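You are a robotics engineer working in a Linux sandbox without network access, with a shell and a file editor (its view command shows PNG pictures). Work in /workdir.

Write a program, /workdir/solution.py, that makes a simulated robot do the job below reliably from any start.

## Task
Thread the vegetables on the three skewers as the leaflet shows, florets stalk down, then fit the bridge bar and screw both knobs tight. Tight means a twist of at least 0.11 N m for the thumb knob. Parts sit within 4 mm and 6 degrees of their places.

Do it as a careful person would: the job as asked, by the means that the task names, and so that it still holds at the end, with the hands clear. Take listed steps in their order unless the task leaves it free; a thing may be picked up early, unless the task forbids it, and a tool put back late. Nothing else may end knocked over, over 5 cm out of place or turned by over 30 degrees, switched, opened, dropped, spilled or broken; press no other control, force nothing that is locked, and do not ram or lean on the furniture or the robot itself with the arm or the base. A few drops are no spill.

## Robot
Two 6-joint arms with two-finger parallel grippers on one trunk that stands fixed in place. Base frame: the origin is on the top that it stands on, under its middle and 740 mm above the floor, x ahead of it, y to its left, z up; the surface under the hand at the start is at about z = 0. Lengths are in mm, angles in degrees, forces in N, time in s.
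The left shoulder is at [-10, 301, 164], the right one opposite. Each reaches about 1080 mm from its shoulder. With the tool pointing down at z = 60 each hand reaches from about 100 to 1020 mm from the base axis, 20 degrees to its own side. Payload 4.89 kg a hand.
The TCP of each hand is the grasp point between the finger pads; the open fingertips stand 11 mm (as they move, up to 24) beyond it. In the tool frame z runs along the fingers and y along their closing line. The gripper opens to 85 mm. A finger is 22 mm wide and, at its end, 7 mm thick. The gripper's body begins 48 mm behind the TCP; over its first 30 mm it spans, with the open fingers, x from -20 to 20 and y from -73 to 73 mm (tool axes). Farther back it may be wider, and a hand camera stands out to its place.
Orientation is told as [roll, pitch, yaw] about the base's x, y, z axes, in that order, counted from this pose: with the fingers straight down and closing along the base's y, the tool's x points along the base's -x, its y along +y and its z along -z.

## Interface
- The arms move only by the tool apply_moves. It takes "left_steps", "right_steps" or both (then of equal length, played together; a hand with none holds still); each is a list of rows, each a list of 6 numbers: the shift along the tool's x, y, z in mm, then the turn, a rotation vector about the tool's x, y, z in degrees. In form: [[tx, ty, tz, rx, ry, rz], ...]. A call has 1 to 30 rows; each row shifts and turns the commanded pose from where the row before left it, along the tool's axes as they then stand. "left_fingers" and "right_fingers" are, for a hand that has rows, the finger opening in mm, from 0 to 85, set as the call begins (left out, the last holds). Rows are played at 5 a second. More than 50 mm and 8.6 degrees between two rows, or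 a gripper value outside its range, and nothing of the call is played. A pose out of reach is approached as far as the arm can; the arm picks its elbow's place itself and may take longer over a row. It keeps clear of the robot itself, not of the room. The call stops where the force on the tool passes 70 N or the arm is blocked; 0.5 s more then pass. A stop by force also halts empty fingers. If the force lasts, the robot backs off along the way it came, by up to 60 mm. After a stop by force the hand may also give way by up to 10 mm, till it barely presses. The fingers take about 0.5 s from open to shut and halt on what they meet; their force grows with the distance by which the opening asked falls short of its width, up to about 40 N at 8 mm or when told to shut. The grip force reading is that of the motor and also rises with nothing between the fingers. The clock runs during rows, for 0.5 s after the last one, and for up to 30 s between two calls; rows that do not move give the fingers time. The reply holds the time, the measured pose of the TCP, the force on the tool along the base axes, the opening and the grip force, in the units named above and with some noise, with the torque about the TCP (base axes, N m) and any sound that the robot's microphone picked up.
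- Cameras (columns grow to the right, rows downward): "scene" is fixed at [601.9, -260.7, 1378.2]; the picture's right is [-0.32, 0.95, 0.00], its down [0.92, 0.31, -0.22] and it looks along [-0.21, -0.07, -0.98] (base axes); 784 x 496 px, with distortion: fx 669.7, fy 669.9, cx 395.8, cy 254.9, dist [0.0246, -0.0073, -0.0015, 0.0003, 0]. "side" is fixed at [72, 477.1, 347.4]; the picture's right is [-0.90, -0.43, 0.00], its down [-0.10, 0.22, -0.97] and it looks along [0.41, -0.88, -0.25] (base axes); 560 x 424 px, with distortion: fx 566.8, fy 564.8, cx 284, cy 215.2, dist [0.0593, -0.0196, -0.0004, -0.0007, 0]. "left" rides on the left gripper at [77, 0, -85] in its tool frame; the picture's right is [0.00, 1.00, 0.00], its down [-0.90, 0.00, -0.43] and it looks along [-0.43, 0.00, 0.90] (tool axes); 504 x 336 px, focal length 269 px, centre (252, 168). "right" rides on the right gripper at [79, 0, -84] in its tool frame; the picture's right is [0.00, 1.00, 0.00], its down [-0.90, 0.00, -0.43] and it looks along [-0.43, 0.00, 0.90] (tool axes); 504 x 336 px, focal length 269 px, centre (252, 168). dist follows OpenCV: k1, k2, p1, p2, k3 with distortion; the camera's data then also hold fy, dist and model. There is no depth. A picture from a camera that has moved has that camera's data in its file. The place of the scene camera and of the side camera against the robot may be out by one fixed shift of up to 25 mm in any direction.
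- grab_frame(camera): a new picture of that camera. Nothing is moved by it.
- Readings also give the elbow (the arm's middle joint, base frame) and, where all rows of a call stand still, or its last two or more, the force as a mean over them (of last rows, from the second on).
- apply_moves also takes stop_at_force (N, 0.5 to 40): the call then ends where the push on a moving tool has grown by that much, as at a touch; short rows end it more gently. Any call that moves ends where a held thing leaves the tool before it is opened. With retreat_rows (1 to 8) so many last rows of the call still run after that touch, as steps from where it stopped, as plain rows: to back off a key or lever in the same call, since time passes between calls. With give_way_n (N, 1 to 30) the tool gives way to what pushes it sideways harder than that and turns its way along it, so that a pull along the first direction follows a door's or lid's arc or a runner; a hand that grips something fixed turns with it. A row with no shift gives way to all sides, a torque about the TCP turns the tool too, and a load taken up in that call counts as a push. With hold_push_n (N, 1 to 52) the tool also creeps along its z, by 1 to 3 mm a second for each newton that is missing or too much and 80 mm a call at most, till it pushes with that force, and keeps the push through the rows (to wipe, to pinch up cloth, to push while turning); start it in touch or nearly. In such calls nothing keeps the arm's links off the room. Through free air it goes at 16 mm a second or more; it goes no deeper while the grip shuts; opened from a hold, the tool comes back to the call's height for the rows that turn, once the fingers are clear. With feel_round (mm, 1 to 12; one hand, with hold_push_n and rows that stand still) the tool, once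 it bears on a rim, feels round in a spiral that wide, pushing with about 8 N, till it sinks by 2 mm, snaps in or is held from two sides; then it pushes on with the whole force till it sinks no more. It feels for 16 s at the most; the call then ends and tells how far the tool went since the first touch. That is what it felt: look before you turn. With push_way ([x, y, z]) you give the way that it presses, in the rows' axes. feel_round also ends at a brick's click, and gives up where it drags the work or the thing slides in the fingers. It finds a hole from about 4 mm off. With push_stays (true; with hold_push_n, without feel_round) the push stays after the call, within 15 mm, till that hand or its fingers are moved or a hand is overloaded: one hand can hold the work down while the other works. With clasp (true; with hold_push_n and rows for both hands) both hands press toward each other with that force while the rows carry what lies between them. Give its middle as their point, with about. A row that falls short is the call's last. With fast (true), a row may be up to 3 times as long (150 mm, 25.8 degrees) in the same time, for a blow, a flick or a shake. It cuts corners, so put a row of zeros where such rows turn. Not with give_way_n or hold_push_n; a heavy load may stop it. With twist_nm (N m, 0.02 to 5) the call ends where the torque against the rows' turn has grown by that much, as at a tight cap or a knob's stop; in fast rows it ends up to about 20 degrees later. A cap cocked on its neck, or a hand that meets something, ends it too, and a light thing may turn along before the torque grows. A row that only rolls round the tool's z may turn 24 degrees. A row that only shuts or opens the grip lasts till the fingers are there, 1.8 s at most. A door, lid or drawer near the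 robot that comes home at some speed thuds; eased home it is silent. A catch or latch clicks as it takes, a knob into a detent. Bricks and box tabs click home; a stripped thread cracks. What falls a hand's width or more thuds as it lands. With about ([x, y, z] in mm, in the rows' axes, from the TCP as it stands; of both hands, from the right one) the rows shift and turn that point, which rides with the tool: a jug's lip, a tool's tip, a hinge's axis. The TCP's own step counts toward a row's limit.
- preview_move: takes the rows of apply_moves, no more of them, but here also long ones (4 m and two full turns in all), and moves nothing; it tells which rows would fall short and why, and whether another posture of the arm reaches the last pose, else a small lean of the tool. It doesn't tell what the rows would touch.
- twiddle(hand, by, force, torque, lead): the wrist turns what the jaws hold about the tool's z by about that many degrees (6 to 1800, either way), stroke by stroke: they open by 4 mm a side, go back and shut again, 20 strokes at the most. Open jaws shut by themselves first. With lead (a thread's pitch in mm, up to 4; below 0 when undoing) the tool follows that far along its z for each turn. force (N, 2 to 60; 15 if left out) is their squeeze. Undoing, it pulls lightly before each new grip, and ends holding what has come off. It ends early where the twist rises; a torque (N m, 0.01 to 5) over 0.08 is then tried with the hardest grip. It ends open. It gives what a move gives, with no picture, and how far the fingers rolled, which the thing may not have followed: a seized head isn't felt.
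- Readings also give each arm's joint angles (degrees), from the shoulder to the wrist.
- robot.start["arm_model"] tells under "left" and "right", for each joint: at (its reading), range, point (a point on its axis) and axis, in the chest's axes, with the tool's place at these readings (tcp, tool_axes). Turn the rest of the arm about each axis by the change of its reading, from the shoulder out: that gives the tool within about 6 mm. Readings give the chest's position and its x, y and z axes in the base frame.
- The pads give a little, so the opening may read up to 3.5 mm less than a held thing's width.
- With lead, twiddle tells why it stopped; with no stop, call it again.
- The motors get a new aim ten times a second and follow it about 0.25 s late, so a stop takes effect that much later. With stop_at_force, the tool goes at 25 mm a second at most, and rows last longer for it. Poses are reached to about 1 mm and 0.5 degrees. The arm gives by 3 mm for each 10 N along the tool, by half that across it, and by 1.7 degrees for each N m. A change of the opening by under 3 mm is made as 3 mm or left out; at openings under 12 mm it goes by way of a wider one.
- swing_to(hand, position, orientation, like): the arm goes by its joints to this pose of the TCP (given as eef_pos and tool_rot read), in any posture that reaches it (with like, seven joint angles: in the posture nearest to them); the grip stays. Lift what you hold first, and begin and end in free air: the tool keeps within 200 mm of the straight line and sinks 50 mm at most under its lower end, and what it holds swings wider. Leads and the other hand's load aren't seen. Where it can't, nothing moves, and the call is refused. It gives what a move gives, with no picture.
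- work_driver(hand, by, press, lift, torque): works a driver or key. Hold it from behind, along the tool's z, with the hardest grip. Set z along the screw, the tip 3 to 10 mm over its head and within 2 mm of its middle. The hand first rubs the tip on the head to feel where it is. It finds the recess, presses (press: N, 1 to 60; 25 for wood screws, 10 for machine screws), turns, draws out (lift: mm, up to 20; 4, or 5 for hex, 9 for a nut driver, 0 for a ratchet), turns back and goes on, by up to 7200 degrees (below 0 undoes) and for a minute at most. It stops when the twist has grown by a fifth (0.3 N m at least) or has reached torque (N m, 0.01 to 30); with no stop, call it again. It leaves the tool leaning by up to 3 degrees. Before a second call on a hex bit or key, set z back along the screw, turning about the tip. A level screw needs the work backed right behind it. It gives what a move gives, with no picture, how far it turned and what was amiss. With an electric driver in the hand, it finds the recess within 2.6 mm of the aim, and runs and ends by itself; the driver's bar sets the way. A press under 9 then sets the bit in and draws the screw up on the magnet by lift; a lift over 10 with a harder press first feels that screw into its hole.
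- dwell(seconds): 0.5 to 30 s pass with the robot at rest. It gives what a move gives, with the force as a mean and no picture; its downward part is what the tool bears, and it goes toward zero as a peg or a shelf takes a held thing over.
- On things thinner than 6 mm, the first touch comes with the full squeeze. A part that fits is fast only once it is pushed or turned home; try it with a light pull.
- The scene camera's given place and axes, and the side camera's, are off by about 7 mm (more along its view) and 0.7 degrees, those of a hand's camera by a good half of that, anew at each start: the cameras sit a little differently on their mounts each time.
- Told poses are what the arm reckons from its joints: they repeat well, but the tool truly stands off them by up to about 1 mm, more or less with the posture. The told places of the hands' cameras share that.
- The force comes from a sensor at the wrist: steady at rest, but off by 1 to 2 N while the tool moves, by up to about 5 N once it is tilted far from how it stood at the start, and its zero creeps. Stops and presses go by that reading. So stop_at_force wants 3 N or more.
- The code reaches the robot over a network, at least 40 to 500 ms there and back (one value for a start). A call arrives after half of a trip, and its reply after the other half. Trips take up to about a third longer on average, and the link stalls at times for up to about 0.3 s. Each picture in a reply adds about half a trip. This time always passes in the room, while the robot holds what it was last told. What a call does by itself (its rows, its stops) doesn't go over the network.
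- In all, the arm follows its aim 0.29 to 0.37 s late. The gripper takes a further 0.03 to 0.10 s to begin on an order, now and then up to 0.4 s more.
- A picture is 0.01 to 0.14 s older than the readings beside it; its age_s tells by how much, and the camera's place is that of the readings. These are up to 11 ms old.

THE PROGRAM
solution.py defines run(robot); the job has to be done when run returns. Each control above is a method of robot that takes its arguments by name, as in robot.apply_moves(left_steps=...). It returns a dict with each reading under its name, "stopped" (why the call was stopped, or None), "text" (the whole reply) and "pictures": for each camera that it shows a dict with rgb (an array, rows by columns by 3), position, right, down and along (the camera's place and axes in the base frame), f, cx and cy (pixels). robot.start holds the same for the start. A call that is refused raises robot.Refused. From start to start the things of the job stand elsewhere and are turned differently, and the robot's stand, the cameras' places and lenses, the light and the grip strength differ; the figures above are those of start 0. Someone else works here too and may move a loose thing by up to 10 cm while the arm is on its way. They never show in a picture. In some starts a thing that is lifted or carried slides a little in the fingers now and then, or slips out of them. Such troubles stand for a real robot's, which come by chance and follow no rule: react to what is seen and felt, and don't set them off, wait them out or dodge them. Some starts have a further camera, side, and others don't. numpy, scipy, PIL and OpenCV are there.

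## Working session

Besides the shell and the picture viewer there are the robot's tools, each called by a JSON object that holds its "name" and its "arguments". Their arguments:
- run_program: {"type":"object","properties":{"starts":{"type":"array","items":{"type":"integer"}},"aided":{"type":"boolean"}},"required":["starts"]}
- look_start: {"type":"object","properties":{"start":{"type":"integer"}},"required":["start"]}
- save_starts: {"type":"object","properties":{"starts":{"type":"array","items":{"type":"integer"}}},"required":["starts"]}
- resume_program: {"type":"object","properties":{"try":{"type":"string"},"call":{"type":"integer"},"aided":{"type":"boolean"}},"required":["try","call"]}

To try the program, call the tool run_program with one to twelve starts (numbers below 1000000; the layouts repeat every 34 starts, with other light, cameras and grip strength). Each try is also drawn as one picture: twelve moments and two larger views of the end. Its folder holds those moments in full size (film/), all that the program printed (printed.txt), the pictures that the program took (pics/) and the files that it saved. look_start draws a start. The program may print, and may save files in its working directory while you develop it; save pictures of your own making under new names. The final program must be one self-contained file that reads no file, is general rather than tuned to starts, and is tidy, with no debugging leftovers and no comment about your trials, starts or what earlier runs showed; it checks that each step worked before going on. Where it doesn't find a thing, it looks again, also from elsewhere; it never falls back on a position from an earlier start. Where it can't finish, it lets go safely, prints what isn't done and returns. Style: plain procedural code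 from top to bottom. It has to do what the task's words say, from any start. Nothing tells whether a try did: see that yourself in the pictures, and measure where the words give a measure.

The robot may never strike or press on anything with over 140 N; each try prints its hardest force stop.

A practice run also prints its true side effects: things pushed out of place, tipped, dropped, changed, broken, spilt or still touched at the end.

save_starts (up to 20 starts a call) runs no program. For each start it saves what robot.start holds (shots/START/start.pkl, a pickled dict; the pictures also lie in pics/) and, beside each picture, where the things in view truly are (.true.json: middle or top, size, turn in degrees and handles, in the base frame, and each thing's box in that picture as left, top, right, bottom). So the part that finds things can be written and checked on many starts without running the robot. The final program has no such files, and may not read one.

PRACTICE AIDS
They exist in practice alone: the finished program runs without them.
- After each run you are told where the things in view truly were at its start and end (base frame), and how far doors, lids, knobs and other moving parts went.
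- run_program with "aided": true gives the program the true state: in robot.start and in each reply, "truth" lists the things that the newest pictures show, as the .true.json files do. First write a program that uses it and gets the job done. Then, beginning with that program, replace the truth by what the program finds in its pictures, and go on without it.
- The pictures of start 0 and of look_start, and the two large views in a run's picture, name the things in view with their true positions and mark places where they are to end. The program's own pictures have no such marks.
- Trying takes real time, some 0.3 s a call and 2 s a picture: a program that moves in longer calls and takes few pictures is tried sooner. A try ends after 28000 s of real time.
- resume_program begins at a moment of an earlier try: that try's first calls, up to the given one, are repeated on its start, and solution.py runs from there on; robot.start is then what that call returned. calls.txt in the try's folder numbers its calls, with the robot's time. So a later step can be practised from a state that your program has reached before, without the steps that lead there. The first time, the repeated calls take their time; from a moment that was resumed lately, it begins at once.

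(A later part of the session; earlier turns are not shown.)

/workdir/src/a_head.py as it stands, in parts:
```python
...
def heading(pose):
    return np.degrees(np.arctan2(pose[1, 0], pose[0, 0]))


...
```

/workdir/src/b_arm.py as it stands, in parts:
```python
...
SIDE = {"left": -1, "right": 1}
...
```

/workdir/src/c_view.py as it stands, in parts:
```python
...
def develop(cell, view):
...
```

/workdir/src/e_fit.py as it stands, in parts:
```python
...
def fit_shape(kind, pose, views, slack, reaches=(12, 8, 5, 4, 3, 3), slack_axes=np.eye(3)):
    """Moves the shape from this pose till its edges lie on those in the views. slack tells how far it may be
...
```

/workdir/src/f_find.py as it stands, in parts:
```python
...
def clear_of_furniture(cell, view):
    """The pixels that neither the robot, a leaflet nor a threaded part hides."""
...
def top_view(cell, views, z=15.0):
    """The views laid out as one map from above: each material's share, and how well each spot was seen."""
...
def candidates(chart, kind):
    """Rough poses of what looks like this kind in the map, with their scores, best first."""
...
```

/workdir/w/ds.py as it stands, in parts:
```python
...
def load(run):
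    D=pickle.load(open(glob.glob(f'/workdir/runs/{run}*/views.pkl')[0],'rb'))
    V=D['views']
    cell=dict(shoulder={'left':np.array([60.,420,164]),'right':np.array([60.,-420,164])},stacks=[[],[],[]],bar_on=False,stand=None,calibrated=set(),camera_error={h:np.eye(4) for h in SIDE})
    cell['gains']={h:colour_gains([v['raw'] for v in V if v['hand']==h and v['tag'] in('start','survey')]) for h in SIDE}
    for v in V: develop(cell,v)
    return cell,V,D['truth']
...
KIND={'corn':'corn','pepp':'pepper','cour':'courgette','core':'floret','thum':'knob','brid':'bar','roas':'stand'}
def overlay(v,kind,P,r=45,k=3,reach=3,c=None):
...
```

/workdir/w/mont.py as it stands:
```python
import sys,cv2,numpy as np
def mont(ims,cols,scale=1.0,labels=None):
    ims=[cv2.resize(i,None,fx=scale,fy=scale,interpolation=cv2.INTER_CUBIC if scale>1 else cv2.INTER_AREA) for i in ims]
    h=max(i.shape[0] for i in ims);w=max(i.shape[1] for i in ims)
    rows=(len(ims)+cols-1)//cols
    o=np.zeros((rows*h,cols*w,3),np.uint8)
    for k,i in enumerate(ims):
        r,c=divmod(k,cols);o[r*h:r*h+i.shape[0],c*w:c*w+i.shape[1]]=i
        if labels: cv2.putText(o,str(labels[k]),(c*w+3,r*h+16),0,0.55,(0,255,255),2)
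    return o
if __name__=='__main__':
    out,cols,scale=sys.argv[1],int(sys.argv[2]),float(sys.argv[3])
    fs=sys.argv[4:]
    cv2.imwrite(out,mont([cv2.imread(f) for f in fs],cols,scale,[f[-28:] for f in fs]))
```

```bash
cd /workdir && cat src/f_find.py src/g_survey.py
```

```text
# ---------------------------------------------------------------- finding things on the table

MAP_STEP = 3.0
MAP_X, MAP_Y = np.arange(-40.0, 790.0, MAP_STEP), np.arange(-1080.0, 520.0, MAP_STEP)
MAP = np.stack(np.broadcast_arrays(MAP_X[:, None], MAP_Y, 0.0), -1)
LEAFLET_LIMIT = 495.0


def map_cells(points):
    cells = np.round((points[..., :2] - MAP[0, 0, :2]) / MAP_STEP).astype(int)
    return tuple(np.moveaxis(np.clip(cells, 0, np.array(MAP.shape[:2]) - 1), -1, 0))


def seen_as(views, points, material):
    """For each point, whether some view shows this material right behind it."""
    return np.max([sample(view["maps"][material] * view["free"], project(view, points)) for view in views], axis=0) > 0.6


def measure_room(cell):
    """Takes the walls to stand where the wood ends, and leaflets where the far strip of the table is hidden."""
    wood = ndimage.binary_opening(seen_as(cell["survey"], MAP, "wood"), np.ones((3, 3)))
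    rows, columns = MAP_Y[wood[MAP_X > 60].sum(0) > 12], MAP_X[wood.sum(1) > 12]
    cell["side_wall"] = min(cell["arm_extent"], rows.min(initial=0.0) - 6)
    cell["far_wall"] = max(LEAFLET_LIMIT + 200, columns.max(initial=0.0) + 6)
    hidden = ndimage.label((wood[(MAP_X > 630) & (MAP_X < 680)].sum(0) < 3) & (MAP_Y > cell["side_wall"]))[0]
    fronts = np.max(wood * np.where(MAP_X < 630, MAP_X, 0)[:, None], axis=0)
    cell["leaflets"] = [(max(LEAFLET_LIMIT, np.percentile(fronts[run][8:-8], 85) - 2), MAP_Y[run][0] - 3, MAP_Y[run][-1] + 3)
                        for run, in ndimage.find_objects(hidden) if len(MAP_Y[run]) > 30]


def clear_of_furniture(cell, view):
    """The pixels that neither the robot, a leaflet nor a threaded part hides."""
    mask = view["free"].copy()
    for front, low, high in cell["leaflets"]:
        blot_out(mask, view, [(front + back, y, z) for y in np.linspace(low, high, 12)
                              for back, z in ((0, 0), (45, 90), (90, 180), (135, 265), (230, 0))])
    for shoulder in cell["shoulder"].values():
        blot_out(mask, view, rings((79, 0), (79, 22)) + shoulder * [1, 1, 0])
    for index, stack in enumerate(cell["stacks"]):
        if stack:
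            blot_out(mask, view, rings((23, COLLAR_TOP), (23, stack_top(cell, index))) + skewer_foot(cell["stand"], index))
    if cell["bar_on"]:
        blot_out(mask, view, carry(cell["stand"], rings((3, 100), (3, 132), half=(82, 12))))
    return mask


def top_view(cell, views, z=15.0):
    """The views laid out as one map from above: each material's share, and how well each spot was seen."""
    points, total, maps = MAP + z * UP, np.zeros(MAP.shape[:2]), {}
    for view in views:
        sight = view["eye"][:3, 3] - points
        steep, pixels = unit(sight)[..., 2], project(view, points)
        weight = sample(clear_of_furniture(cell, view), pixels) * ramp(steep, 0.55, 1.0) ** 2 * (sight @ view["eye"][:3, 2] < -30)
        total += weight
        for name in ("wood", "white", "tray", "metal", "corn", "courgette", "peel", "flesh", "pepper", "floret", "knob"):
            maps[name] = maps.get(name, 0) + weight * sample(view["maps"][name], pixels)
    on_table = (MAP[..., 1] > cell["side_wall"] + 8) & (MAP[..., 0] < cell["far_wall"] - 8) & (total > 0.01)
    return dict({name: (share * on_table / (total + 1e-6)).astype(np.float32) for name, share in maps.items()}, seen=total)


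def mean_round(image, outer, inner=0.0):
    steps = np.arange(-20, 21) * MAP_STEP
    off = np.hypot(steps[:, None], steps)
    ring = (off <= outer) & (off >= inner)
    return cv2.filter2D(image, -1, ring / ring.sum())


def peaks(score, least, apart):
    """The map's cells with the highest scores, best first."""
    cells = np.argwhere((score == ndimage.maximum_filter(score, 5)) & (score > least))
    kept = []
    for spot in sorted(map(tuple, cells), key=lambda spot: -score[spot])[:200]:
        if all(np.linalg.norm(MAP[spot] - MAP[other]) > apart for other in kept):
            kept.append(spot)
    return kept


def best_box(image, inner, outer):
    """For each cell, how well a box of these half sizes stands out from its surround, and its best heading."""
    steps = np.arange(-42, 43) * MAP_STEP
    headings, scores = np.arange(-180, 0, 5), []
    for angle in np.radians(headings):
        x = abs(steps[:, None] * np.cos(angle) + steps * np.sin(angle))
        y = abs(steps * np.cos(angle) - steps[:, None] * np.sin(angle))
        box = (x < inner[0]) & (y < inner[1])
        surround = (x < outer[0]) & (y < outer[1]) & ((x > inner[0] + 6) | (y > inner[1] + 6))
        scores.append(cv2.filter2D(image, -1, box / box.sum() - surround / surround.sum()))
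    return np.max(scores, axis=0), headings[np.argmax(scores, axis=0)]


def candidates(chart, kind):
    """Rough poses of what looks like this kind in the map, with their scores, best first."""
    if kind == "stand":
        score, angle = best_box(chart["tray"], (100, 46), (116, 62))
    elif kind == "bar":
        score, angle = best_box(chart["metal"], (79, 8), (92, 22))
    else:
        radius, angle = WIDTH[kind] / 2, np.zeros(MAP.shape[:2])
        score = mean_round(chart[kind], radius - 2) - mean_round(chart[kind], radius + 14, radius + 8)
        if kind == "corn":
            score *= 1.4
        elif kind != "pepper":
            score -= 2 * mean_round(chart["corn"], 22)
    z = HEIGHT.get(kind, 0.0) / 2
    return [(make_pose(MAP[spot] + z * UP, turn(angle[spot] * UP)), score[spot]) for spot in peaks(score, 0.25, 30)]


def note_parts(cell, chart, kinds):
    """Brings the list of loose parts up to date with what the map shows."""
    for kind in kinds:
        found = candidates(chart, kind)[:8]
        known = [part for part in cell["parts"] if part["kind"] == kind]
        cell["parts"] = [part for part in cell["parts"] if part["kind"] != kind]
        for part in known:
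            in_sight = ndimage.minimum_filter(chart["seen"], 17)[map_cells(part["pose"][:3, 3])] > 0.15
            if not in_sight or any(distance(part["pose"], pose) < 25 for pose, _ in found):
                cell["parts"].append(part)
        for pose, score in found:
            if all(distance(part["pose"], pose) >= 25 for part in known):
                cell["parts"].append({"kind": kind, "pose": pose, "score": score, "failures": 0})


def measure_stand(cell, views):
    """Finds the stand by its tray's outline, where it was or else anywhere in the views. Returns whether it did."""
    views = [dict(view, free=clear_of_furniture(cell, view)) for view in views]
    for guess in ("as before", "anew"):
        roughs = [cell["stand"]] if guess == "as before" else [pose for pose, _ in candidates(top_view(cell, views), "stand")[:1]]
        for rough in roughs:
            if rough is not None:
                pose, scores = fit_shape("stand", rough, views, [20, 20, 0.01, 0.01, 0.01, 10], (20, 12, 6, 3, 3))
                if scores["all"] > 0.68:
                    cell["stand"] = make_pose(pose[:3, 3] * [1, 1, 0], turn((heading(pose) % 180 - 180) * UP))
                    return True
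    return False


def lying_ways(kind):
    """The turns in which a part of this kind may lie, the usual ones first."""
    spins = (0, 30, 60) if kind == "pepper" else (0,)
    yield [turn(spin * UP) for spin in spins]
    leans = {"floret": (25, 56, 90, 125), "bar": ()}.get(kind, (25, 55, 90))
    yield ([turn(way * UP) @ turn([lean, 0, 0]) @ turn(spin * UP) for lean in leans for way in range(0, 360, 45) for spin in spins[:2]]
           + [turn([180, 0, 0])] * (kind == "floret"))


def measure_part(kind, rough, views):
    """A loose part's pose from close views, with its score."""
    best, best_score = rough, 0.0
    for ways in lying_ways(kind):
        for way in ways:
            pose = make_pose(rough[:3, 3], rough[:3, :3] @ way)
            pose, scores = fit_shape(kind, pose, views, [15, 15, 8, 15, 15, 25], (14, 10, 6, 4, 3))
            score = (2 * scores["all"] + scores.get("hole", scores["all"])) / 3
            if score > best_score:
                best, best_score = pose, score
        if best_score > 0.68:
            break
    return settle(kind, best, views), best_score


def settle(kind, pose, views):
    """Refines a loose part's pose; one that lies nearly flat on the table or a board is taken to do so exactly."""
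    if kind not in ("floret", "knob") and pose[2, 2] < 0:
        pose = pose @ make_pose([0, 0, 0], turn([180, 0, 0]))
    pose, scores = fit_shape(kind, pose, views, [5, 5, 5, 8, 8, 8], (4, 3, 3))
    foot = pose[2, 3] - HEIGHT[kind] / 2
    level = min((0.0, BOARD_TOP), key=lambda z: abs(z - foot))
    if tilt(pose) < (20 if kind == "bar" else 9) and abs(level - foot) < 4:
        flat = make_pose(pose[:3, 3] + (level - foot) * UP, turn(heading(pose) * UP))
        flat, flat_scores = fit_shape(kind, flat, views, [5, 5, 0.05, 0.05, 0.05, 8], (4, 3, 3))
        if flat_scores["all"] > scores["all"] - 0.07:
            return flat
    return pose


# ---------------------------------------------------------------- looking round

def begin(robot):
    start = robot.start
    cell = {"robot": robot, "reading": start, "stand": None, "stacks": [[], [], []], "bar_on": False, "parts": [],
            "hand": None, "hold": None, "calibrated": set(), "camera_error": {hand: np.eye(4) for hand in SIDE},
            "shoulder": {hand: np.add(start["arm_model"][hand]["point"][0], start["chest position"]) for hand in SIDE},
            "gains": {hand: colour_gains([start["pictures"][hand]["rgb"]]) for hand in SIDE}}
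    cell["mount"] = {hand: np.linalg.inv(pose_of(cell, hand)) @ camera_pose(start["pictures"][hand]) for hand in SIDE}
    cell["survey"] = [make_view(cell, hand, start["pictures"][hand]) for hand in SIDE]
    links = arm_links(cell, "right", joints_of(cell, "right"))[1]
    cell["arm_extent"] = min(min(end[0, 1], other_end[0, 1]) - radius for end, other_end, radius in links)
    measure_room(cell)
    return cell


def take_over(cell, hand):
    """Gives this hand the table, with the other arm out of its way."""
    if not (park(cell, OTHER[hand]) or park(cell, hand) and park(cell, OTHER[hand])):
        return False
    cell["hand"] = hand
    return True


def scan(cell, hand, targets, away, slant=10.0):
    views = []
    for target in targets:
        view = look_at(cell, hand, np.array(target, float), away, slant=slant)
        if view is not None:
            views.append(view)
    return views


def learn_camera(cell, hand):
    """Looks at the stand with the hand turned several ways, to learn its camera's place and colours."""
    views = []
    for roll, pitch, yaw, z in ((0, -10, 0, 250), (0, -5, -55, 230), (22, 0, -20, 210), (0, 20, 0, 200), (-22, 0, 20, 210), (0, -5, 55, 230)):
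        place = cell["stand"][:3, 3] + [-pitch - 20, -2 * roll, z]
        if travel(cell, hand, make_pose(place, tool_axes(roll, pitch, 0) @ turn(yaw * UP)), 85):
            views.append(look(cell, hand))
    own = views + [view for view in cell["survey"] if view["hand"] == hand]
    cell["gains"][hand] = colour_gains([view["raw"] for view in own])
    return calibrate(cell, hand, own) and measure_stand(cell, views)


def use_hand(cell, hand):
    return take_over(cell, hand) and (hand in cell["calibrated"] or learn_camera(cell, hand))


def survey(cell, again=0):
    """Looks over the table from the left to the wall, each time again from other places, and notes all that it shows."""
    views, y = [], 250.0 - 70 * (again % 3)
    columns = [(470, 200), (560, 330, 140), (400, 130, 600)][again % 3]
    while True:
        hand = "left" if y > -470 and (y > -250 or cell["side_wall"] > -700) else "right"
        if take_over(cell, hand):
            row = scan(cell, hand, [(x, y, 0) for x in columns], 330 if again else 400, 20 if again else 10)
            views, cell["survey"], columns = views + row, cell["survey"] + row, columns[::-1]
            measure_room(cell)
        if y < cell["side_wall"] + 130:
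            break
        y = max(y - 240, cell["side_wall"] + 100)
    if not (views and measure_stand(cell, views)):
        return False
    main = "left" if cell["stand"][1, 3] > -330 else "right"
    if not use_hand(cell, main):
        return False
    measure_room(cell)
    cell["chart"] = top_view(cell, views)
    note_parts(cell, cell["chart"], HEIGHT)
    return True


def look_round(cell, kind, place):
    """Looks from two sides for a part that was moved or dropped near this place."""
    views = []
    for away in (340, 300):
        view = look_at(cell, cell["hand"], place * [1, 1, 0], away, views, slant=18)
        views += [view] if view else []
    if views:
        measure_stand(cell, views)
        note_parts(cell, top_view(cell, views), [kind])
```

```bash
cd /workdir && cat src/h_grasp.py src/i_thread.py src/j_job.py
```

```text
# ---------------------------------------------------------------- taking a part

GRIP_OPENING = {"corn": 38.5, "courgette": 35.0, "pepper": 32.5, "floret": 35.0, "knob": 18.0, "bar": 14.0}
GRIP_DEPTH = {"corn": 8.5, "courgette": 7.5, "pepper": 3.5, "floret": 6.0, "knob": 5.5, "bar": 2.5}
MOST_LEAN = 55.0
LIFT = 70.0


def closing_lines(kind, pose):
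    """The directions, square to the part's hole and nearly level, along which the fingers can close on it."""
    if kind in ("pepper", "bar"):
        angles = np.arange(90, 450, 90 if kind == "pepper" else 180)
    else:
        angles = np.degrees(np.arctan2(-pose[2, 0], pose[2, 1])) + np.arange(0, 360, 15)
    lines = turn(angles[:, None] * UP)[:, :, 0] @ pose[:3, :3].T
    return lines[abs(lines[:, 2]) < 0.45]


def finger_points(opening):
    tip = fingertip(WIDTH["corn"] if opening > 45 else opening - 14)
    return np.array([(x, side * (opening / 2 + out), tip - back) for side in (-1, 1) for x in (-11.5, 0, 11.5)
                     for out, back in ((0, 0), (8.5, 0), (14, 12), (22, 34))])


def open_to_view(views, points):
    """For each point, whether some view shows bare table, board or tray behind it, with the point above that."""
    z = points[..., 2]
    return ((seen_as(views, points, "wood") & (z > 1.5)) | (seen_as(views, points, "white") & (z > BOARD_TOP + 1.5))
            | (seen_as(views, points, "tray") & (z > TRAY_FLOOR + 1.5)) | (z > 46))


def grasp_choices(kind, pose):
    """Tool poses that would take the part, with their way of approach, their lean to the hole, and their costs."""
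    choices = []
    for line in closing_lines(kind, pose):
        up = unit(UP - line[2] * line)
        along_hole = np.degrees(np.arctan2(np.cross(up, pose[:3, 2]) @ line, up @ pose[:3, 2]))
        leans = [0, 10, -10, 20, -20, 30, -30, 42, -42, MOST_LEAN, -MOST_LEAN] + [along_hole] * (2 < abs(along_hole) < 60)
        for lean in leans:
            z = -turn(lean * line) @ up
            axes = np.c_[np.cross(line, z), line, z]
            askew = (lean - along_hole + 180) % 360 - 180
            slides = (0, 22, -22) if kind == "bar" else (0,)
            for slide, short in itertools.product(slides, (0, 1.5, 3, 5, 8)):
                aside = -np.sign(axes[2, 0]) * min(abs(lean) / 8, 5.5)
                place = pose[:3, 3] + (slide * pose[:3, 0] if kind == "bar" else 2.0 * (kind == "floret") * pose[:3, 2])
                depth = GRIP_DEPTH[kind] - short
                if depth > -2.5 * min(abs(lean) / 20, 1):
                    tool = make_pose(place - axes @ [aside, 0, fingertip(WIDTH[kind]) - depth], axes)
                    cost = 0.04 * abs(lean) + 0.08 * abs(askew) + 0.5 * short + 0.1 * abs(slide) + 8 * abs(line[2])
                    choices.append((tool, up, askew, cost))
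    return [np.array(column) for column in zip(*choices)]


def over_clutter(cell, poses, balls, below):
    """For each tool pose, whether one of these balls comes lower than that over something other than bare table or board."""
    points = carry(poses, balls[:, :3])
    bare = ndimage.minimum_filter(cell["chart"]["wood"] + cell["chart"]["white"], 7) > 0.6
    for part in cell["parts"]:
        bare &= np.linalg.norm(MAP[..., :2] - part["pose"][:2, 3], axis=-1) > 30
    return np.any((points[..., 2] - balls[:, 3] < below) & ~bare[map_cells(points)], axis=-1)


def plan_grasps(cell, hand, kind, pose, index, views=()):
    """The best ways to take the part, as (cost, tool pose, way of approach, opening)."""
    choices = grasp_choices(kind, pose)
    if not choices:
        return []
    tools, ups, askews, costs = choices
    steps = np.round(askews / 5) * 5
    for step in set(steps):
        grip = make_pose([0, 0, fingertip(WIDTH[kind]) - GRIP_DEPTH[kind]], turn([0, -step, 0]) @ TOOL_DOWN)
        costs[steps == step] += 0 if plan_threading(cell, hand, kind, grip, index) else 8
    plans = []
    for extra in (14.0, 8.0):
        opening = WIDTH[kind] + extra
        points = carry(tools, finger_points(opening))
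        total = costs + (14 - extra) / 4 + 4 * over_clutter(cell, tools, hand_balls(opening)[12:], 30)
        total += 1000 * (points[..., 2].min(1) < 1.5)
        if views:
            total += 2.5 * np.sum(~open_to_view(views, points), axis=1)
        best = [k for k in np.argsort(total) if total[k] < 60][:500]
        if best:
            path = shifted(tools[best][:, None], ups[best][:, None] * np.array([0, 0.5, 1])[:, None] * LIFT)
            room = feasible(cell, hand, path, opening, floor=-15.0).min(1)
            plans += [(total[k] + 0.1 * max(8 - left, 0), tools[k], ups[k], opening) for k, left in zip(best, room) if left > -3]
    now = joints_of(cell, hand)
    plans.sort(key=lambda plan: plan[0] + np.linalg.norm((solve_joints(cell, hand, plan[1])[0] - now) * JOINT_SWEEP) / 400)
    return plans


def choose_hand(cell, part, index):
    costs = {}
    for hand in SIDE:
        plans = plan_grasps(as_if_parked(cell, OTHER[hand]), hand, part["kind"], part["pose"], index)
        costs[hand] = (plans[0][0] if plans else 100) + 3 * (hand != cell["hand"]) + 12 * part.get(hand + " failed", 0)
    return min(costs, key=costs.get)


def examine(cell, hand, part):
    """Looks at the part closely from two sides and measures its pose. Returns the views, or None if it isn't there."""
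    kind, views = part["kind"], []
    for _ in range(2):
        view = look_at(cell, hand, part["pose"][:3, 3], 220 if kind == "bar" else 185, views)
        views += [view] if view else []
    if not views:
        return None
    near = [pose for pose, _ in candidates(top_view(cell, views), kind) if distance(pose, part["pose"]) < 25]
    pose, score = measure_part(kind, near[0], views) if near else (None, 0)
    if score < 0.56:
        return None
    part["pose"] = pose
    return views


def holds(cell, hand, kind):
    return opening_of(cell, hand) > GRIP_OPENING[kind] - 6 and cell["reading"][hand + "_grip_force"] > 2.5


def close_on(cell, hand, kind):
    """Closes the fingers just enough to hold the part without bruising it. Returns whether they found it."""
    for tighter in (0.0, 1.5, 3.0):
        if tighter:
            set_fingers(cell, hand, opening_of(cell, hand) + 4)
        play(cell, hand, [STILL] * 5, GRIP_OPENING[kind] - tighter)
        if cell["reading"][hand + "_grip_force"] > 6:
            return abs(opening_of(cell, hand) - WIDTH[kind] + 1.5) < 6
    return False


def fit_in_hand(kind, grip, view, reaches=(6, 4, 3, 3)):
    tool = view["tool"]
    pose, scores = fit_shape(kind, tool @ grip, [view], [4, 1, 3, 0.7, 5, 1.5], reaches, tool[:3, :3])
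    return np.linalg.inv(tool) @ pose, scores["all"]


def note_hold(cell, hand, part):
    """Measures how the part sits in the fingers while it still lies on the table, where its height is sure."""
    kind, view = part["kind"], look(cell, hand)
    grip = np.linalg.inv(view["tool"]) @ part["pose"]
    square = unit(grip[:3, 2] * [1, 0, 1])
    across = np.array([0.0, 1.0, 0.0])
    grip = make_pose(grip[:3, 3] * [1, 0, 1], np.c_[np.cross(across, square), across, square])
    pose = fit_shape(kind, view["tool"] @ grip, [view], [2, 2, 0.05, 0.1, 0.1, 0.5], (6, 4, 3, 3))[0]
    grip = np.linalg.inv(view["tool"]) @ pose
    seen, score = fit_in_hand(kind, grip, view)
    cell["hold"] = {"hand": hand, "kind": kind, "grip": grip, "first grip": grip, "first seen": seen, "first score": score}


def check_hold(cell, view):
    """Follows the part if it has slid in the fingers. Returns whether it is still held."""
    hold = cell["hold"]
    kind, first = hold["kind"], hold["first seen"]
    if not holds(cell, hold["hand"], kind):
        return False
    seen, score = fit_in_hand(kind, first, view)
    if score < hold["first score"] - 0.1:
        for x, z, lean in itertools.product((-6, 0, 6), (-3, 3, 9), (-20, 0, 20)):
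            other = fit_in_hand(kind, make_pose(first[:3, 3] + [x, 0, z], turn([0, lean, 0]) @ first[:3, :3]), view, (12, 8, 5, 3, 3))
            if other[1] > score:
                seen, score = other
    before, now = [project(view, corners_of(kind, view["tool"] @ grip)) for grip in (first, seen)]
    slid = np.linalg.norm(now - before, axis=1).mean() > 1.5
    hold["grip"] = seen @ np.linalg.inv(first) @ hold["first grip"] if slid else hold["first grip"]
    return True


def take(cell, hand, part, index):
    """Picks the part up. Returns whether the hand then holds it."""
    kind, views = part["kind"], examine(cell, hand, part)
    if views is None:
        return False
    plans = plan_grasps(cell, hand, kind, part["pose"], index, views)
    for _, tool, up, opening in plans[:40:5]:
        if travel(cell, hand, shifted(tool, LIFT * up), opening, onward=tool[None]):
            break
    else:
        return False
    views.append(look(cell, hand))
    if fit_shape(kind, part["pose"], views[-1:], [1, 1, 1, 1, 1, 1], (4, 3))[1]["all"] < 0.4:
        return False
    before, part["pose"] = part["pose"], settle(kind, part["pose"], views)
    tool = shifted(tool, part["pose"][:3, 3] - before[:3, 3])
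    stopped = move_straight(cell, hand, shifted(tool, 6 * up), 6, stop_at_force=6) or move_straight(cell, hand, tool, 3, stop_at_force=6)
    if (not stopped or np.linalg.norm(pose_of(cell, hand)[:3, 3] - tool[:3, 3]) < 2.5) and close_on(cell, hand, kind):
        note_hold(cell, hand, part)
        cell["parts"] = [other for other in cell["parts"] if other is not part]
    else:
        set_fingers(cell, hand, opening)
    move_straight(cell, hand, shifted(pose_of(cell, hand), LIFT * up), 20)
    return cell["hold"] is not None


def put_down(cell):
    """Sets the held part down on bare table near the stand, as nearly upright as the hand can lean."""
    hand, kind, grip = [cell["hold"][name] for name in ("hand", "kind", "grip")]
    askew = np.degrees(np.arctan2(-grip[0, 2], -grip[2, 2]))
    axes = turn(np.arange(0, 360, 20)[:, None] * UP) @ TOOL_DOWN @ turn([0, -np.clip(askew, -MOST_LEAN, MOST_LEAN), 0])
    bare = cell["chart"]["wood"] > 0.8
    for part in cell["parts"]:
        bare &= np.linalg.norm(MAP[..., :2] - part["pose"][:2, 3], axis=-1) > (85 if part["kind"] == "bar" else 25)
    bare &= (stand_distance(cell, MAP + 20 * UP) > 25) & (room_distance(cell, MAP) > 50) & (MAP[..., 0] > 90)
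    room = np.minimum(ndimage.distance_transform_edt(bare) * MAP_STEP, 95 if kind == "bar" else 60)
    score = room - 0.08 * np.linalg.norm(MAP - cell["stand"][:3, 3], axis=-1) + 100 * (room > 30)
    load, opening = load_balls(kind, grip), WIDTH[kind] + 12
    for spot in peaks(score, 60, 40)[:25]:
        tools = make_pose(MAP[spot] - axes @ grip[:3, 3], axes)
        lowest = np.minimum(corners_of(kind, tools @ grip)[..., 2].min(1), carry(tools, finger_points(opening))[..., 2].min(1) - 1)
        tools = shifted(tools, -lowest[:, None] * UP)
        left = np.minimum(feasible(cell, hand, tools, opening, floor=-15.0), feasible(cell, hand, shifted(tools, LIFT * UP), opening, load))
        left -= 50 * over_clutter(cell, tools, np.vstack([hand_balls(opening), load]), 30)
        order = np.argsort(np.linalg.norm((solve_joints(cell, hand, tools)[0] - joints_of(cell, hand)) * JOINT_SWEEP, axis=1))
        for tool in [tools[k] for k in order if left[k] > 3][:2]:
            if travel(cell, hand, shifted(tool, LIFT * UP), load=load, onward=tool[None]) or not holds(cell, hand, kind):
                if holds(cell, hand, kind):
                    move_straight(cell, hand, shifted(tool, -1.5 * UP), 5, stop_at_force=4)
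                place = (pose_of(cell, hand) @ grip)[:3, 3]
                set_fingers(cell, hand, opening)
                move_straight(cell, hand, shifted(pose_of(cell, hand), LIFT * UP), 20)
                cell["hold"] = None
                return place
    return None


# ---------------------------------------------------------------- threading

ENTERED = {"knob": 4.2}
PROBES = [(0.0, 0.0)] + [(radius * np.cos(angle), radius * np.sin(angle)) for radius, count in ((1.5, 6), (2.9, 12))
                         for angle in np.arange(count) * 2 * np.pi / count]


def on_skewer(cell, index, z, spin=0.0):
    """A part's pose on a skewer, with its middle at this height and turned by so much against the stand."""
    return make_pose(skewer_foot(cell["stand"], index) + z * UP, cell["stand"][:3, :3] @ turn(spin * UP))


def seat_height(cell, kind, index):
    if kind == "knob":
        return SKEWER_TOP + HEIGHT[kind] / 2 - 5.5
    return stack_top(cell, index) + HEIGHT[kind] / 2


def plan_threading(cell, hand, kind, grip, index):
    """The ways to bring the held part down a skewer, as (its turn against the stand, its lowest height), best first."""
    askew = np.degrees(np.arccos(np.clip(-grip[2, 2], -1, 1)))
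    if askew > {"knob": 4.0, "bar": 31.0}.get(kind, MOST_LEAN + 3):
        return []
    spins = np.arange(0, 360, {"bar": 180, "pepper": 90}.get(kind, 15))
    above = SKEWER_TOP + HEIGHT[kind] / 2
    palm = (np.linalg.inv(grip) @ [0, 0, PALM + 5, 1])[2] / max(grip[2, 2] ** 2, 0.3)
    lowest = max(seat_height(cell, kind, index), SKEWER_TOP - palm) + np.array([0, 12, 25])
    heights = np.r_[np.minimum(lowest, above), above, above + 35]
    tools = np.array([[on_skewer(cell, index, z, spin) for z in heights] for spin in spins]) @ np.linalg.inv(grip)
    room = feasible(dict(cell, bar_on=False), hand, tools, WIDTH[kind] + 10, spare=index)
    plans = [(3 * abs(np.sin(np.radians(spin))) + 2 * level + 0.2 * max(8 - left[level:].min(), 0)
              + abs(solve_joints(cell, hand, tool[3])[0][0, 5]) / 120, spin, heights[level])
             for spin, left, tool in zip(spins, room, tools) for level in range(3) if left[level:].min() > -1]
    return [plan[1:] for plan in sorted(plans)]


def sight_skewer(cell, index, spin):
    """From above the skewer, measures the stand and the held part in one view. Returns whether both are as needed."""
    hold = cell["hold"]
    hand, kind = hold["hand"], hold["kind"]
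    for _ in range(3):
        before, load = cell["stand"], load_balls(kind, hold["grip"])
        tool = on_skewer(cell, index, SKEWER_TOP + HEIGHT[kind] / 2 + 30, spin) @ np.linalg.inv(hold["grip"])
        if not travel(cell, hand, shifted(tool, tool[:3, 0] * [20, 20, 0]), load=load):
            return False
        view = look(cell, hand)
        if not check_hold(cell, view):
            return False
        blot_out(view["free"], view, corners_of(kind, view["tool"] @ hold["grip"]))
        if not measure_stand(cell, [view]):
            view = look_at(cell, hand, before[:3, 3], 380, slant=10, fingers=None, load=load)
            if view is None or not measure_stand(cell, [view]):
                return False
        elif distance(before, cell["stand"]) < 15 and abs(heading(before) - heading(cell["stand"])) < 10:
            return True
    return False


def enter(cell, index, spin, probes):
    """Lowers the held part onto the skewer, trying spots round the measured one. Returns whether the tip went in."""
    hand, kind, grip = [cell["hold"][name] for name in ("hand", "kind", "grip")]
    touching = on_skewer(cell, index, SKEWER_TOP + HEIGHT[kind] / 2, spin) @ np.linalg.inv(grip)
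    ways = unit(touching[:3, :2].T * [1, 1, 0])
    if move_straight(cell, hand, shifted(touching, 14 * UP), 12, stop_at_force=8):
        return False
    for probe in probes:
        aim = shifted(touching, np.array(probe) @ ways)
        move_straight(cell, hand, shifted(aim, 4 * UP), 6, stop_at_force=5)
        if np.linalg.norm(pose_of(cell, hand)[:2, 3] - aim[:2, 3]) > 0.35:
            move_straight(cell, hand, shifted(aim, 3 * UP), 6, stop_at_force=5)
        move_straight(cell, hand, shifted(aim, -9 * UP), 1.5, stop_at_force=4)
        depth = touching[2, 3] - pose_of(cell, hand)[2, 3]
        if not holds(cell, hand, kind):
            return False
        if depth > ENTERED.get(kind, 7.0):
            return True
        move_straight(cell, hand, shifted(pose_of(cell, hand), (max(depth, 0) + 4) * UP))
    return False


def let_go(cell):
    """Opens the fingers a little and draws them up, clear of the skewers."""
    hand, kind = cell["hold"]["hand"], cell["hold"]["kind"]
    set_fingers(cell, hand, opening_of(cell, hand) + 10)
    tool = pose_of(cell, hand)
    move_straight(cell, hand, shifted(tool, (SKEWER_TOP + 62 - tool[2, 3]) * UP), 15)
    cell["hold"] = None


def height_on_skewer(cell, kind, index, view):
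    """At what height the view shows a part of this kind on the skewer, or None."""
    best, best_score = None, 0.4
    for z in np.arange(seat_height(cell, kind, index), SKEWER_TOP + 12, 12):
        pose, scores = fit_shape(kind, on_skewer(cell, index, z), [view], [0.7, 0.7, 5, 1, 1, 10], (8, 5, 3, 3))
        score = scores.get("face", scores.get("body", 0))
        if score > best_score:
            best, best_score = pose[2, 3], score + 0.1
    return best


def slide_down(cell, index, lowest):
    """Guides the entered part down the skewer as far as the hand can follow, and lets it go."""
    hand, grip = cell["hold"]["hand"], cell["hold"]["grip"]
    tool = pose_of(cell, hand)
    move_straight(cell, hand, shifted(tool, (lowest - (tool @ grip)[2, 3]) * UP), 4, stop_at_force=6, give_way_n=3)
    let_go(cell)


def screw_knob(cell, index):
    hand = cell["hold"]["hand"]
    for _ in range(6):
        cell["reading"] = cell["robot"].twiddle(hand=hand, by=720, lead=1.0, torque=0.15)
        if cell["reading"]["stopped"]:
            break
    cell["hold"]["kind"] = "knob"
    let_go(cell)
    return True


def thread(cell, index):
    """Puts the held part on a skewer. Returns whether it was let go there."""
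    hand, kind = cell["hold"]["hand"], cell["hold"]["kind"]
    for probes in (PROBES[:7], PROBES):
        for spin, lowest in plan_threading(cell, hand, kind, cell["hold"]["grip"], index)[:9:3]:
            if sight_skewer(cell, index, spin) or not holds(cell, hand, kind):
                break
        else:
            return False
        plans = [plan for plan in plan_threading(cell, hand, kind, cell["hold"]["grip"], index) if plan[0] == spin]
        if plans and holds(cell, hand, kind) and enter(cell, index, spin, probes):
            if kind == "knob":
                return screw_knob(cell, index)
            slide_down(cell, index, plans[0][1])
            return True
        if not holds(cell, hand, kind):
            return False
        move_straight(cell, hand, shifted(pose_of(cell, hand), 20 * UP))
    return False


# ---------------------------------------------------------------- the job

def next_part(cell, kind):
    parts = [part for part in cell["parts"] if part["kind"] == kind and part["failures"] < 4]
    return min(parts, default=None, key=lambda part: 600 * part["failures"] + distance(part["pose"], cell["stand"]) - 400 * part["score"])


def fit_part(cell, kind, index):
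    """Gets one part of this kind onto the skewer, whatever that takes. Returns whether it is there."""
    searches = 0
    for _ in range(12):
        part = next_part(cell, kind)
        if part is None or part["failures"] > searches:
            searches += 1
            if searches > 3:
                return False
            survey(cell, searches)
            continue
        hand = choose_hand(cell, part, index)
        if not (use_hand(cell, hand) and take(cell, hand, part, index)):
            part["failures"] += 1
            part[hand + " failed"] = part.get(hand + " failed", 0) + 0.25
            look_round(cell, kind, part["pose"][:3, 3])
            continue
        if thread(cell, index):
            if kind == "knob" or height_on_skewer(cell, kind, index, look(cell, hand)) is not None:
                return True
        if cell["hold"] and holds(cell, hand, kind):
            place = put_down(cell)
            if place is None:
                return False
        else:
            place, cell["hold"] = pose_of(cell, hand)[:3, 3], None
        look_round(cell, kind, place)
    return False


def do_job(cell):
    """Returns what could not be done, or None."""
    if not any(survey(cell, again) for again in range(3)):
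        return "the stand was not found"
    for number, layer in enumerate(LAYERS, 1):
        for index, kind in enumerate(layer):
            if not fit_part(cell, kind, index):
                return f"the {kind} of layer {number} is not threaded, nor is anything after it"
            cell["stacks"][index].append(kind)
    if not fit_part(cell, "bar", 1):
        return "the bridge bar and the knobs are not fitted"
    cell["bar_on"] = True
    for index, side in ((0, "left"), (2, "right")):
        if not fit_part(cell, "knob", index):
            return f"the {side} knob is not tight"
    return None


def run(robot):
    cell = begin(robot)
    left_undone = do_job(cell)
    print("Not done: " + left_undone if left_undone else "Done.")
```

```bash
cd /workdir && cat w/z_dev.py w/ds.py; cat runs/011_start12/printed.txt | head -60
```

```text
# ======== DEV LOGGING (not part of the final program)
import pickle,time,functools
np.set_printoptions(precision=1,suppress=True,linewidth=200)
LOG=dict(views=[],truth=None,notes=[]);STACK=[];CELL=[None];TRUTH=[None]
KIND={'corn':'corn','pepp':'pepper','cour':'courgette','core':'floret','thum':'knob','brid':'bar','roas':'stand'}
def _near(kind,p):
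    c=[t for t in TRUTH[0] or [] if KIND.get(t['name'][:4])==kind]
    if not c: return ''
    t=min(c,key=lambda t:np.linalg.norm(np.array(t['centre'])-p));e=np.array(p)-t['centre']
    return ' err %s true tilt %s yaw %s'%(e,t['tilt'],t['yaw'])
def _say(*a): print('%4d'%CELL[0]['reading']['t'],' '*len(STACK),*a,flush=True)
def look(cell,hand):
    r=cell['robot'].grab_frame(camera=hand);TRUTH[0]=r.get('truth')
    v=make_view(cell,hand,r['pictures'][hand])
    LOG['views'].append(dict({a:b for a,b in v.items() if a in('hand','raw','told','f','middle','tool','opening','arms')},tag='/'.join(STACK),all=r.get('truth'),t=cell['reading']['t'],
        stacks=[list(s) for s in cell['stacks']],stand=cell['stand'],hold=dict(cell['hold']) if cell['hold'] else None,job=LOG.get('job')))
    v['n']=len(LOG['views'])-1
    return v
def _wrap(name,after=None,before=None):
    f=globals()[name]
    def g(*a,**k):
        if before: before(*a,**k)
        STACK.append(name)
        try: r=f(*a,**k)
        finally: STACK.pop()
        if after:
            s=after(r,*a,**k)
            if s: _say(name,s)
        return r
    globals()[name]=g
def _p(P): return '%s tilt %.1f yaw %.1f'%(P[:3,3],tilt(P),heading(P))
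def _g(G): return '%s askew %.1f'%(G[:3,3],np.degrees(np.arctan2(-G[0,2],-G[2,2])))
def _rd(cell,h): r=cell['reading'];return 'w %s %sN F %s'%(r[h+'_gripper_width'],r[h+'_grip_force'],r[h+'_wrist_force'])
_wrap('survey',lambda r,cell,*a:'%s wall %s leaflets %s parts %s'%(r,cell['side_wall'],np.array(cell['leaflets']).round().tolist(),{k:sum(p['kind']==k for p in cell['parts']) for k in HEIGHT}))
_wrap('learn_camera',lambda r,cell,h:'%s %s %s %s'%(h,r,cell['camera_error'][h][:3,3],turn_between(np.eye(3),cell['camera_error'][h][:3,:3]).round(2).tolist()))
_wrap('measure_stand',lambda r,cell,v:('%s'%_p(cell['stand'])+_near('stand',cell['stand'][:3,3]+62*UP) if r else 'FAILED')+' v%s'%v[-1].get('n'))
_wrap('measure_part',lambda r,kind,rough,v:'%s %s score %.2f v%s'%(kind,_p(r[0]),r[1],[x.get('n') for x in v])+_near(kind,r[0][:3,3]))
_wrap('fit_part',lambda r,cell,kind,i:'' if r else 'FAILED',lambda cell,kind,i:(LOG.update(job=(kind,i)),_say('=== %s on %d'%(kind,i))))
_wrap('take',lambda r,cell,h,part,i:'%s %s %s'%(h,'ok' if r else 'FAILED %s'%_p(part['pose']),_rd(cell,h)))
_wrap('examine',lambda r,*a:'' if r else 'NOT THERE')
_wrap('note_hold',lambda r,cell,h,part:'%s score %.2f seen %s v%d'%(_g(cell['hold']['grip']),cell['hold']['first score'],_g(cell['hold']['first seen']),len(LOG['views'])-1))
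_wrap('check_hold',lambda r,cell,v:('LOST' if not r else ('SLID %s'%_g(cell['hold']['grip']) if cell['hold']['grip'] is not cell['hold']['first grip'] else 'same')+_near(cell['hold']['kind'],(v['tool']@cell['hold']['grip'])[:3,3])))
_wrap('enter',lambda r,cell,i,spin,pr:'%s spin %s %s'%(r,spin,' '.join(LOG.pop('pecks',[]))))
_wrap('height_on_skewer',lambda r,cell,kind,i,v:'%s (seat %.1f) v%s'%(r and round(r,1),seat_height(cell,kind,i),v.get('n'))+_near(kind,on_skewer(cell,i,seat_height(cell,kind,i))[:3,3]))
_wrap('put_down',lambda r,cell:'%s'%r)
_wrap('look_round',lambda r,cell,kind,p:'%s'%[(q['pose'][:2,3].round().tolist(),round(float(q['score']),2),q['failures']) for q in cell['parts'] if q['kind']==kind])
_wrap('slide_down');_wrap('sight_skewer',lambda r,*a:'' if r else 'FAILED');_wrap('screw_knob',lambda r,*a:'%s'%r)
_play=play
def play(cell,hand,rows,fingers=None,**o):
    r=_play(cell,hand,rows,fingers,**o)
    if STACK and STACK[-1]=='enter' and o.get('stop_at_force')==4:
        P=pose_of(cell,hand)@cell['hold']['grip'];i=LOG['job'][1];d=(P[:3,3]-skewer_foot(cell['stand'],i))@cell['stand'][:3,:3]
        LOG.setdefault('pecks',[]).append('(%.1f,%.1f)%.1f'%(d[0],d[1],SKEWER_TOP+HEIGHT[cell['hold']['kind']]/2-d[2]))
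    elif STACK and STACK[-1]=='slide_down' and 'stop_at_force' in o: _say('down to',(pose_of(cell,hand)@cell['hold']['grip'])[:3,3],_rd(cell,hand),(r or '')[:60])
    elif r: _say('STOP',STACK[-1:],pose_of(cell,hand)[:3,3],_rd(cell,hand),r[:140])
    if 'heard' in cell['reading']: _say('HEARD',cell['reading']['heard'])
    return r
_begin=begin
def begin(robot):
    cell=CELL[0]=_begin(robot);LOG['truth']=robot.start.get('truth')
    for v in cell['survey']: LOG['views'].append(dict({a:b for a,b in v.items() if a in('hand','raw','told','f','middle','tool','opening','arms')},tag='start'))
    for name in('twiddle',):
        def f(_f=getattr(robot,name),**k):
            r=_f(**k);h=k['hand'];_say('twiddle',k['by'],r[h+'_eef_pos'],r[h+'_tool_rot'],r[h+'_gripper_width'],r[h+'_torque'],r['stopped'],[(a,b) for a,b in r.items() if not a.startswith(('left','right','chest','stopped')) and a not in('text','truth','pictures','t')]);return r
        try: setattr(robot,name,f)
        except Exception as e: print(e)
    return cell
_run=run
def run(robot):
    t0=time.time()
    try: _run(robot)
    finally:
        c=CELL[0];LOG['cell']={k:c[k] for k in c if k not in('robot','survey','chart')};LOG['cell']['reading']={k:v for k,v in c['reading'].items() if k not in('pictures',)}
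        pickle.dump(LOG,open('views.pkl','wb'));print('real %d s cpu %d s'%(time.time()-t0,time.process_time()))
        print('\n'*40)
import sys,pickle,glob,os
sys.path.insert(0,'/workdir/w')
from mont import mont
for f in sorted(glob.glob('/workdir/src/[a-y]_*.py')): exec(compile(open(f).read(),f,'exec'))
def load(run):
    D=pickle.load(open(glob.glob(f'/workdir/runs/{run}*/views.pkl')[0],'rb'))
    V=D['views']
    cell=dict(shoulder={'left':np.array([60.,420,164]),'right':np.array([60.,-420,164])},stacks=[[],[],[]],bar_on=False,stand=None,calibrated=set(),camera_error={h:np.eye(4) for h in SIDE})
    cell['gains']={h:colour_gains([v['raw'] for v in V if v['hand']==h and v['tag'] in('start','survey')]) for h in SIDE}
    for v in V: develop(cell,v)
    return cell,V,D['truth']
def bgr(v): return np.clip(v['rgb'][...,::-1],0,255).astype('u1').copy()
def crop(v,c,r=45,k=2,im=None):
    u=project(v,np.array(c,float))
    return cv2.resize(cv2.getRectSubPix(bgr(v) if im is None else im,(2*r,2*r),(float(u[0]-.5),float(u[1]-.5))),None,fx=k,fy=k,interpolation=cv2.INTER_CUBIC)
def loadc(run):
    f=f'/workdir/w/cal_{run}.pkl'
    cell,V,T=load(run)
    if not os.path.exists(f):
        for h in SIDE:
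            vs=[v for v in V if v['hand']==h]
            if len(vs)>3: calibrate(cell,h,vs)
        pickle.dump(cell['camera_error'],open(f,'wb'))
    cell['camera_error']=pickle.load(open(f,'rb'));cell['calibrated']=set(SIDE)
    for v in V: develop(cell,v)
    return cell,V,T
def ortho(v,pose,xr,yr,z=0,k=4):
    X,Y=np.meshgrid(np.arange(xr[0],xr[1],1/k)+.5/k,np.arange(yr[0],yr[1],1/k)+.5/k)
    P=carry(pose,np.stack([X,Y,0*X+z],-1).reshape(-1,3)).reshape(X.shape+(3,))
    u=project(v,P).astype('f4')-.5
    return cv2.remap(bgr(v),u[...,0],u[...,1],cv2.INTER_CUBIC)
def grid(im,xr,yr,k,xs=(),ys=(),c=(0,255,255)):
    o=im.copy()
    for x in xs: o[::3,int((x-xr[0])*k)]=c
    for y in ys: o[int((y-yr[0])*k),::3]=c
    return o
def tpose(t): return make_pose(t['centre'],turn([0,0,t['yaw']]))
np.set_printoptions(precision=2,suppress=True,linewidth=160)
COL={'wood':(40,80,120),'white':(230,230,230),'tray':(255,80,0),'corn':(0,160,255),'flesh':(0,255,0),'peel':(0,110,0),'pepper':(0,0,255),'floret':(255,0,255),'knob':(160,160,0)}
def cmap(M):
    o=sum(M[k][...,None]*np.array(c) for k,c in COL.items());return np.clip(o,0,255).astype('u1')
KIND={'corn':'corn','pepp':'pepper','cour':'courgette','core':'floret','thum':'knob','brid':'bar','roas':'stand'}
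def overlay(v,kind,P,r=45,k=3,reach=3,c=None):
    c=P[:3,3] if c is None else c
    u=project(v,np.array(c,float));im=crop(v,c,r,k)
    for pts,out,mat,role in contours(kind,P,v):
        px=project(v,pts);off,pl=nearest_edges(v,px,out,mat,role,reach)
        for p,e,w in zip(px,px+out*off[:,None],pl):
            q=((p-u+r)*k).astype(int);cv2.circle(im,tuple(q.tolist()),1,(0,255,255),-1)
            q=((e-u+r)*k).astype(int)
            if w>.3: cv2.circle(im,tuple(q.tolist()),1,(255,0,0),-1)
    return im
def fs(s): return ' '.join('%s%.2f'%(k[0],s[k]) for k in sorted(s))
  35   measure_stand FAILED v9
  35  survey False wall -540.0 leaflets [[537.0, -345.0, 93.0], [572.0, 381.0, 522.0]] parts {'corn': 0, 'courgette': 0, 'pepper': 0, 'floret': 0, 'knob': 0, 'bar': 0}
  82   measure_stand FAILED v21
  82  survey False wall -549.0 leaflets [[543.0, -345.0, 93.0], [572.0, 381.0, 522.0]] parts {'corn': 0, 'courgette': 0, 'pepper': 0, 'floret': 0, 'knob': 0, 'bar': 0}
 124   measure_stand FAILED v32
 124  survey False wall -549.0 leaflets [[543.0, -345.0, 72.0], [572.0, 381.0, 522.0]] parts {'corn': 0, 'courgette': 0, 'pepper': 0, 'floret': 0, 'knob': 0, 'bar': 0}
Not done: the stand was not found
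real 98 s cpu 8 s
```

View /workdir/start0/pics/000_scene.png

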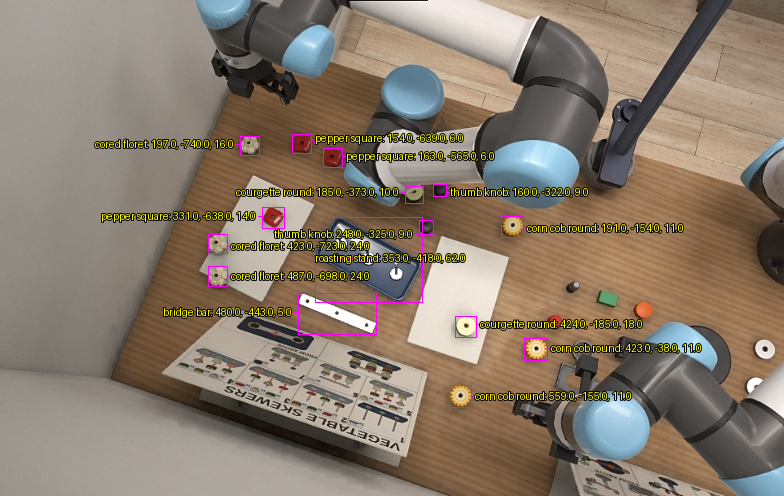

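```bash
cd /workdir && cat w/mont.py w/truth.py; cat >> w/ds.py <<'EOF'
def loadj(run,calibrated=True):
    """a run of the full pipeline"""
    D=pickle.load(open(glob.glob(f'/workdir/runs/{run}*/views.pkl')[0],'rb'))
    cell=D['cell'];V=D['views']
    if not calibrated: cell['calibrated']=set();cell['camera_error']={h:np.eye(4) for h in SIDE}
    for n,v in enumerate(V): develop(cell,v);v['n']=n
    cell['survey']=[v for v in V if v['tag'] in('start','survey')]
    return cell,V,D
def tthing(T,kind,p=None):
    c=[t for t in T if KIND.get(t['name'][:4])==kind]
    return c if p is None else min(c,key=lambda t:np.linalg.norm(np.array(t['centre'])-p))
EOF
cat > w/t1.py <<'EOF'
from ds import *
cell,V,D=loadj('011_start12')
print(D['truth'][0].keys() if D['truth'] else None)
st=tthing(D['truth'],'stand');print(st)
views=[dict(v,free=clear_of_furniture(cell,v)) for v in V[2:10]]
ch=top_view(cell,views)
c=candidates(ch,'stand');print([(p[:3,3],heading(p),s) for p,s in c])
P,sc=fit_shape('stand',c[0][0],views,[20,20,.01,.01,.01,10],(20,12,6,3,3));print(P[:3,3],heading(P),sc)
ims=[]
for v in views:
    Q,s=fit_shape('stand',c[0][0],[v],[20,20,.01,.01,.01,10],(20,12,6,3,3));print(Q[:3,3],heading(Q),s)
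    if len(s)>1: ims.append(overlay(v,'stand',P,r=110,k=2))
cv2.imwrite('/workdir/w/a.png',np.hstack(ims[:3]))
EOF
cd w && python t1.py
```

```text
import sys,cv2,numpy as np
def mont(ims,cols,scale=1.0,labels=None):
    ims=[cv2.resize(i,None,fx=scale,fy=scale,interpolation=cv2.INTER_CUBIC if scale>1 else cv2.INTER_AREA) for i in ims]
    h=max(i.shape[0] for i in ims);w=max(i.shape[1] for i in ims)
    rows=(len(ims)+cols-1)//cols
    o=np.zeros((rows*h,cols*w,3),np.uint8)
    for k,i in enumerate(ims):
        r,c=divmod(k,cols);o[r*h:r*h+i.shape[0],c*w:c*w+i.shape[1]]=i
        if labels: cv2.putText(o,str(labels[k]),(c*w+3,r*h+16),0,0.55,(0,255,255),2)
    return o
if __name__=='__main__':
    out,cols,scale=sys.argv[1],int(sys.argv[2]),float(sys.argv[3])
    fs=sys.argv[4:]
    cv2.imwrite(out,mont([cv2.imread(f) for f in fs],cols,scale,[f[-28:] for f in fs]))
import json,glob,pickle,numpy as np
def things(s):
    th={}
    for f in glob.glob(f'/workdir/shots/{s}/pics/*.true.json'):
        for t in json.load(open(f))['things']:
            th[(t['name'],tuple(t['centre']))]=t
    return list(th.values())
def start(s): return pickle.load(open(f'/workdir/shots/{s}/start.pkl','rb'))
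dict_keys(['name', 'centre', 'size', 'yaw', 'tilt', 'foot_top_z'])
[{'name': 'roasting stand', 'centre': [368.0, -140.0, 62.0], 'size': [210.0, 100.0, 124.0], 'yaw': -90.0, 'tilt': 0, 'foot_top_z': [0.0, 124.0]}]
[(array([ 368., -135.,    0.]), np.float64(-89.99999999999999), np.float32(0.8656517)), (array([ 407., -195.,    0.]), np.float64(-5.0), np.float32(0.35993817)), (array([401., -84.,   0.]), np.float64(-9.999999999999998), np.float32(0.34159106)), (array([ 329., -189.,    0.]), np.float64(-5.0), np.float32(0.34042984)), (array([326., -75.,   0.]), np.float64(-5.0), np.float32(0.33238295))]
[ 371.28 -133.89   -0.  ] -89.162559215085 {np.str_('body'): 0.5408950686597871, 'all': 0.5374129115654108}
[ 371.32 -148.98    0.  ] -88.73195911119805 {np.str_('body'): 0.9991592791806425, 'all': 0.8413972877310674}
[ 376.04 -143.99    0.  ] -89.78966809104699 {np.str_('body'): 0.9944238303349486, 'all': 0.795539064267959}
[ 372.91 -135.51   -0.  ] -90.39346468814179 {np.str_('body'): 0.9353320894632912, 'all': 0.904496965634831}
[ 371.32 -140.71   -0.  ] -88.98899659721758 {np.str_('body'): 0.975401291372074, 'all': 0.9358579957759088}
[ 363.72 -133.13   -0.  ] -89.50129208634344 {np.str_('body'): 0.9681248803814729, 'all': 0.9365555908038161}
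[ 371.1  -131.54   -0.  ] -89.2091704244569 {np.str_('body'): 0.8916502140608181, 'all': 0.8634928388799502}
[ 367.44 -128.4    -0.  ] -89.45465646299736 {np.str_('body'): 0.9697042690520407, 'all': 0.8693900343225193}
[ 361.47 -130.08   -0.  ] -89.81359141252605 {np.str_('body'): 0.983366360718428, 'all': 0.9325025834398887}
```

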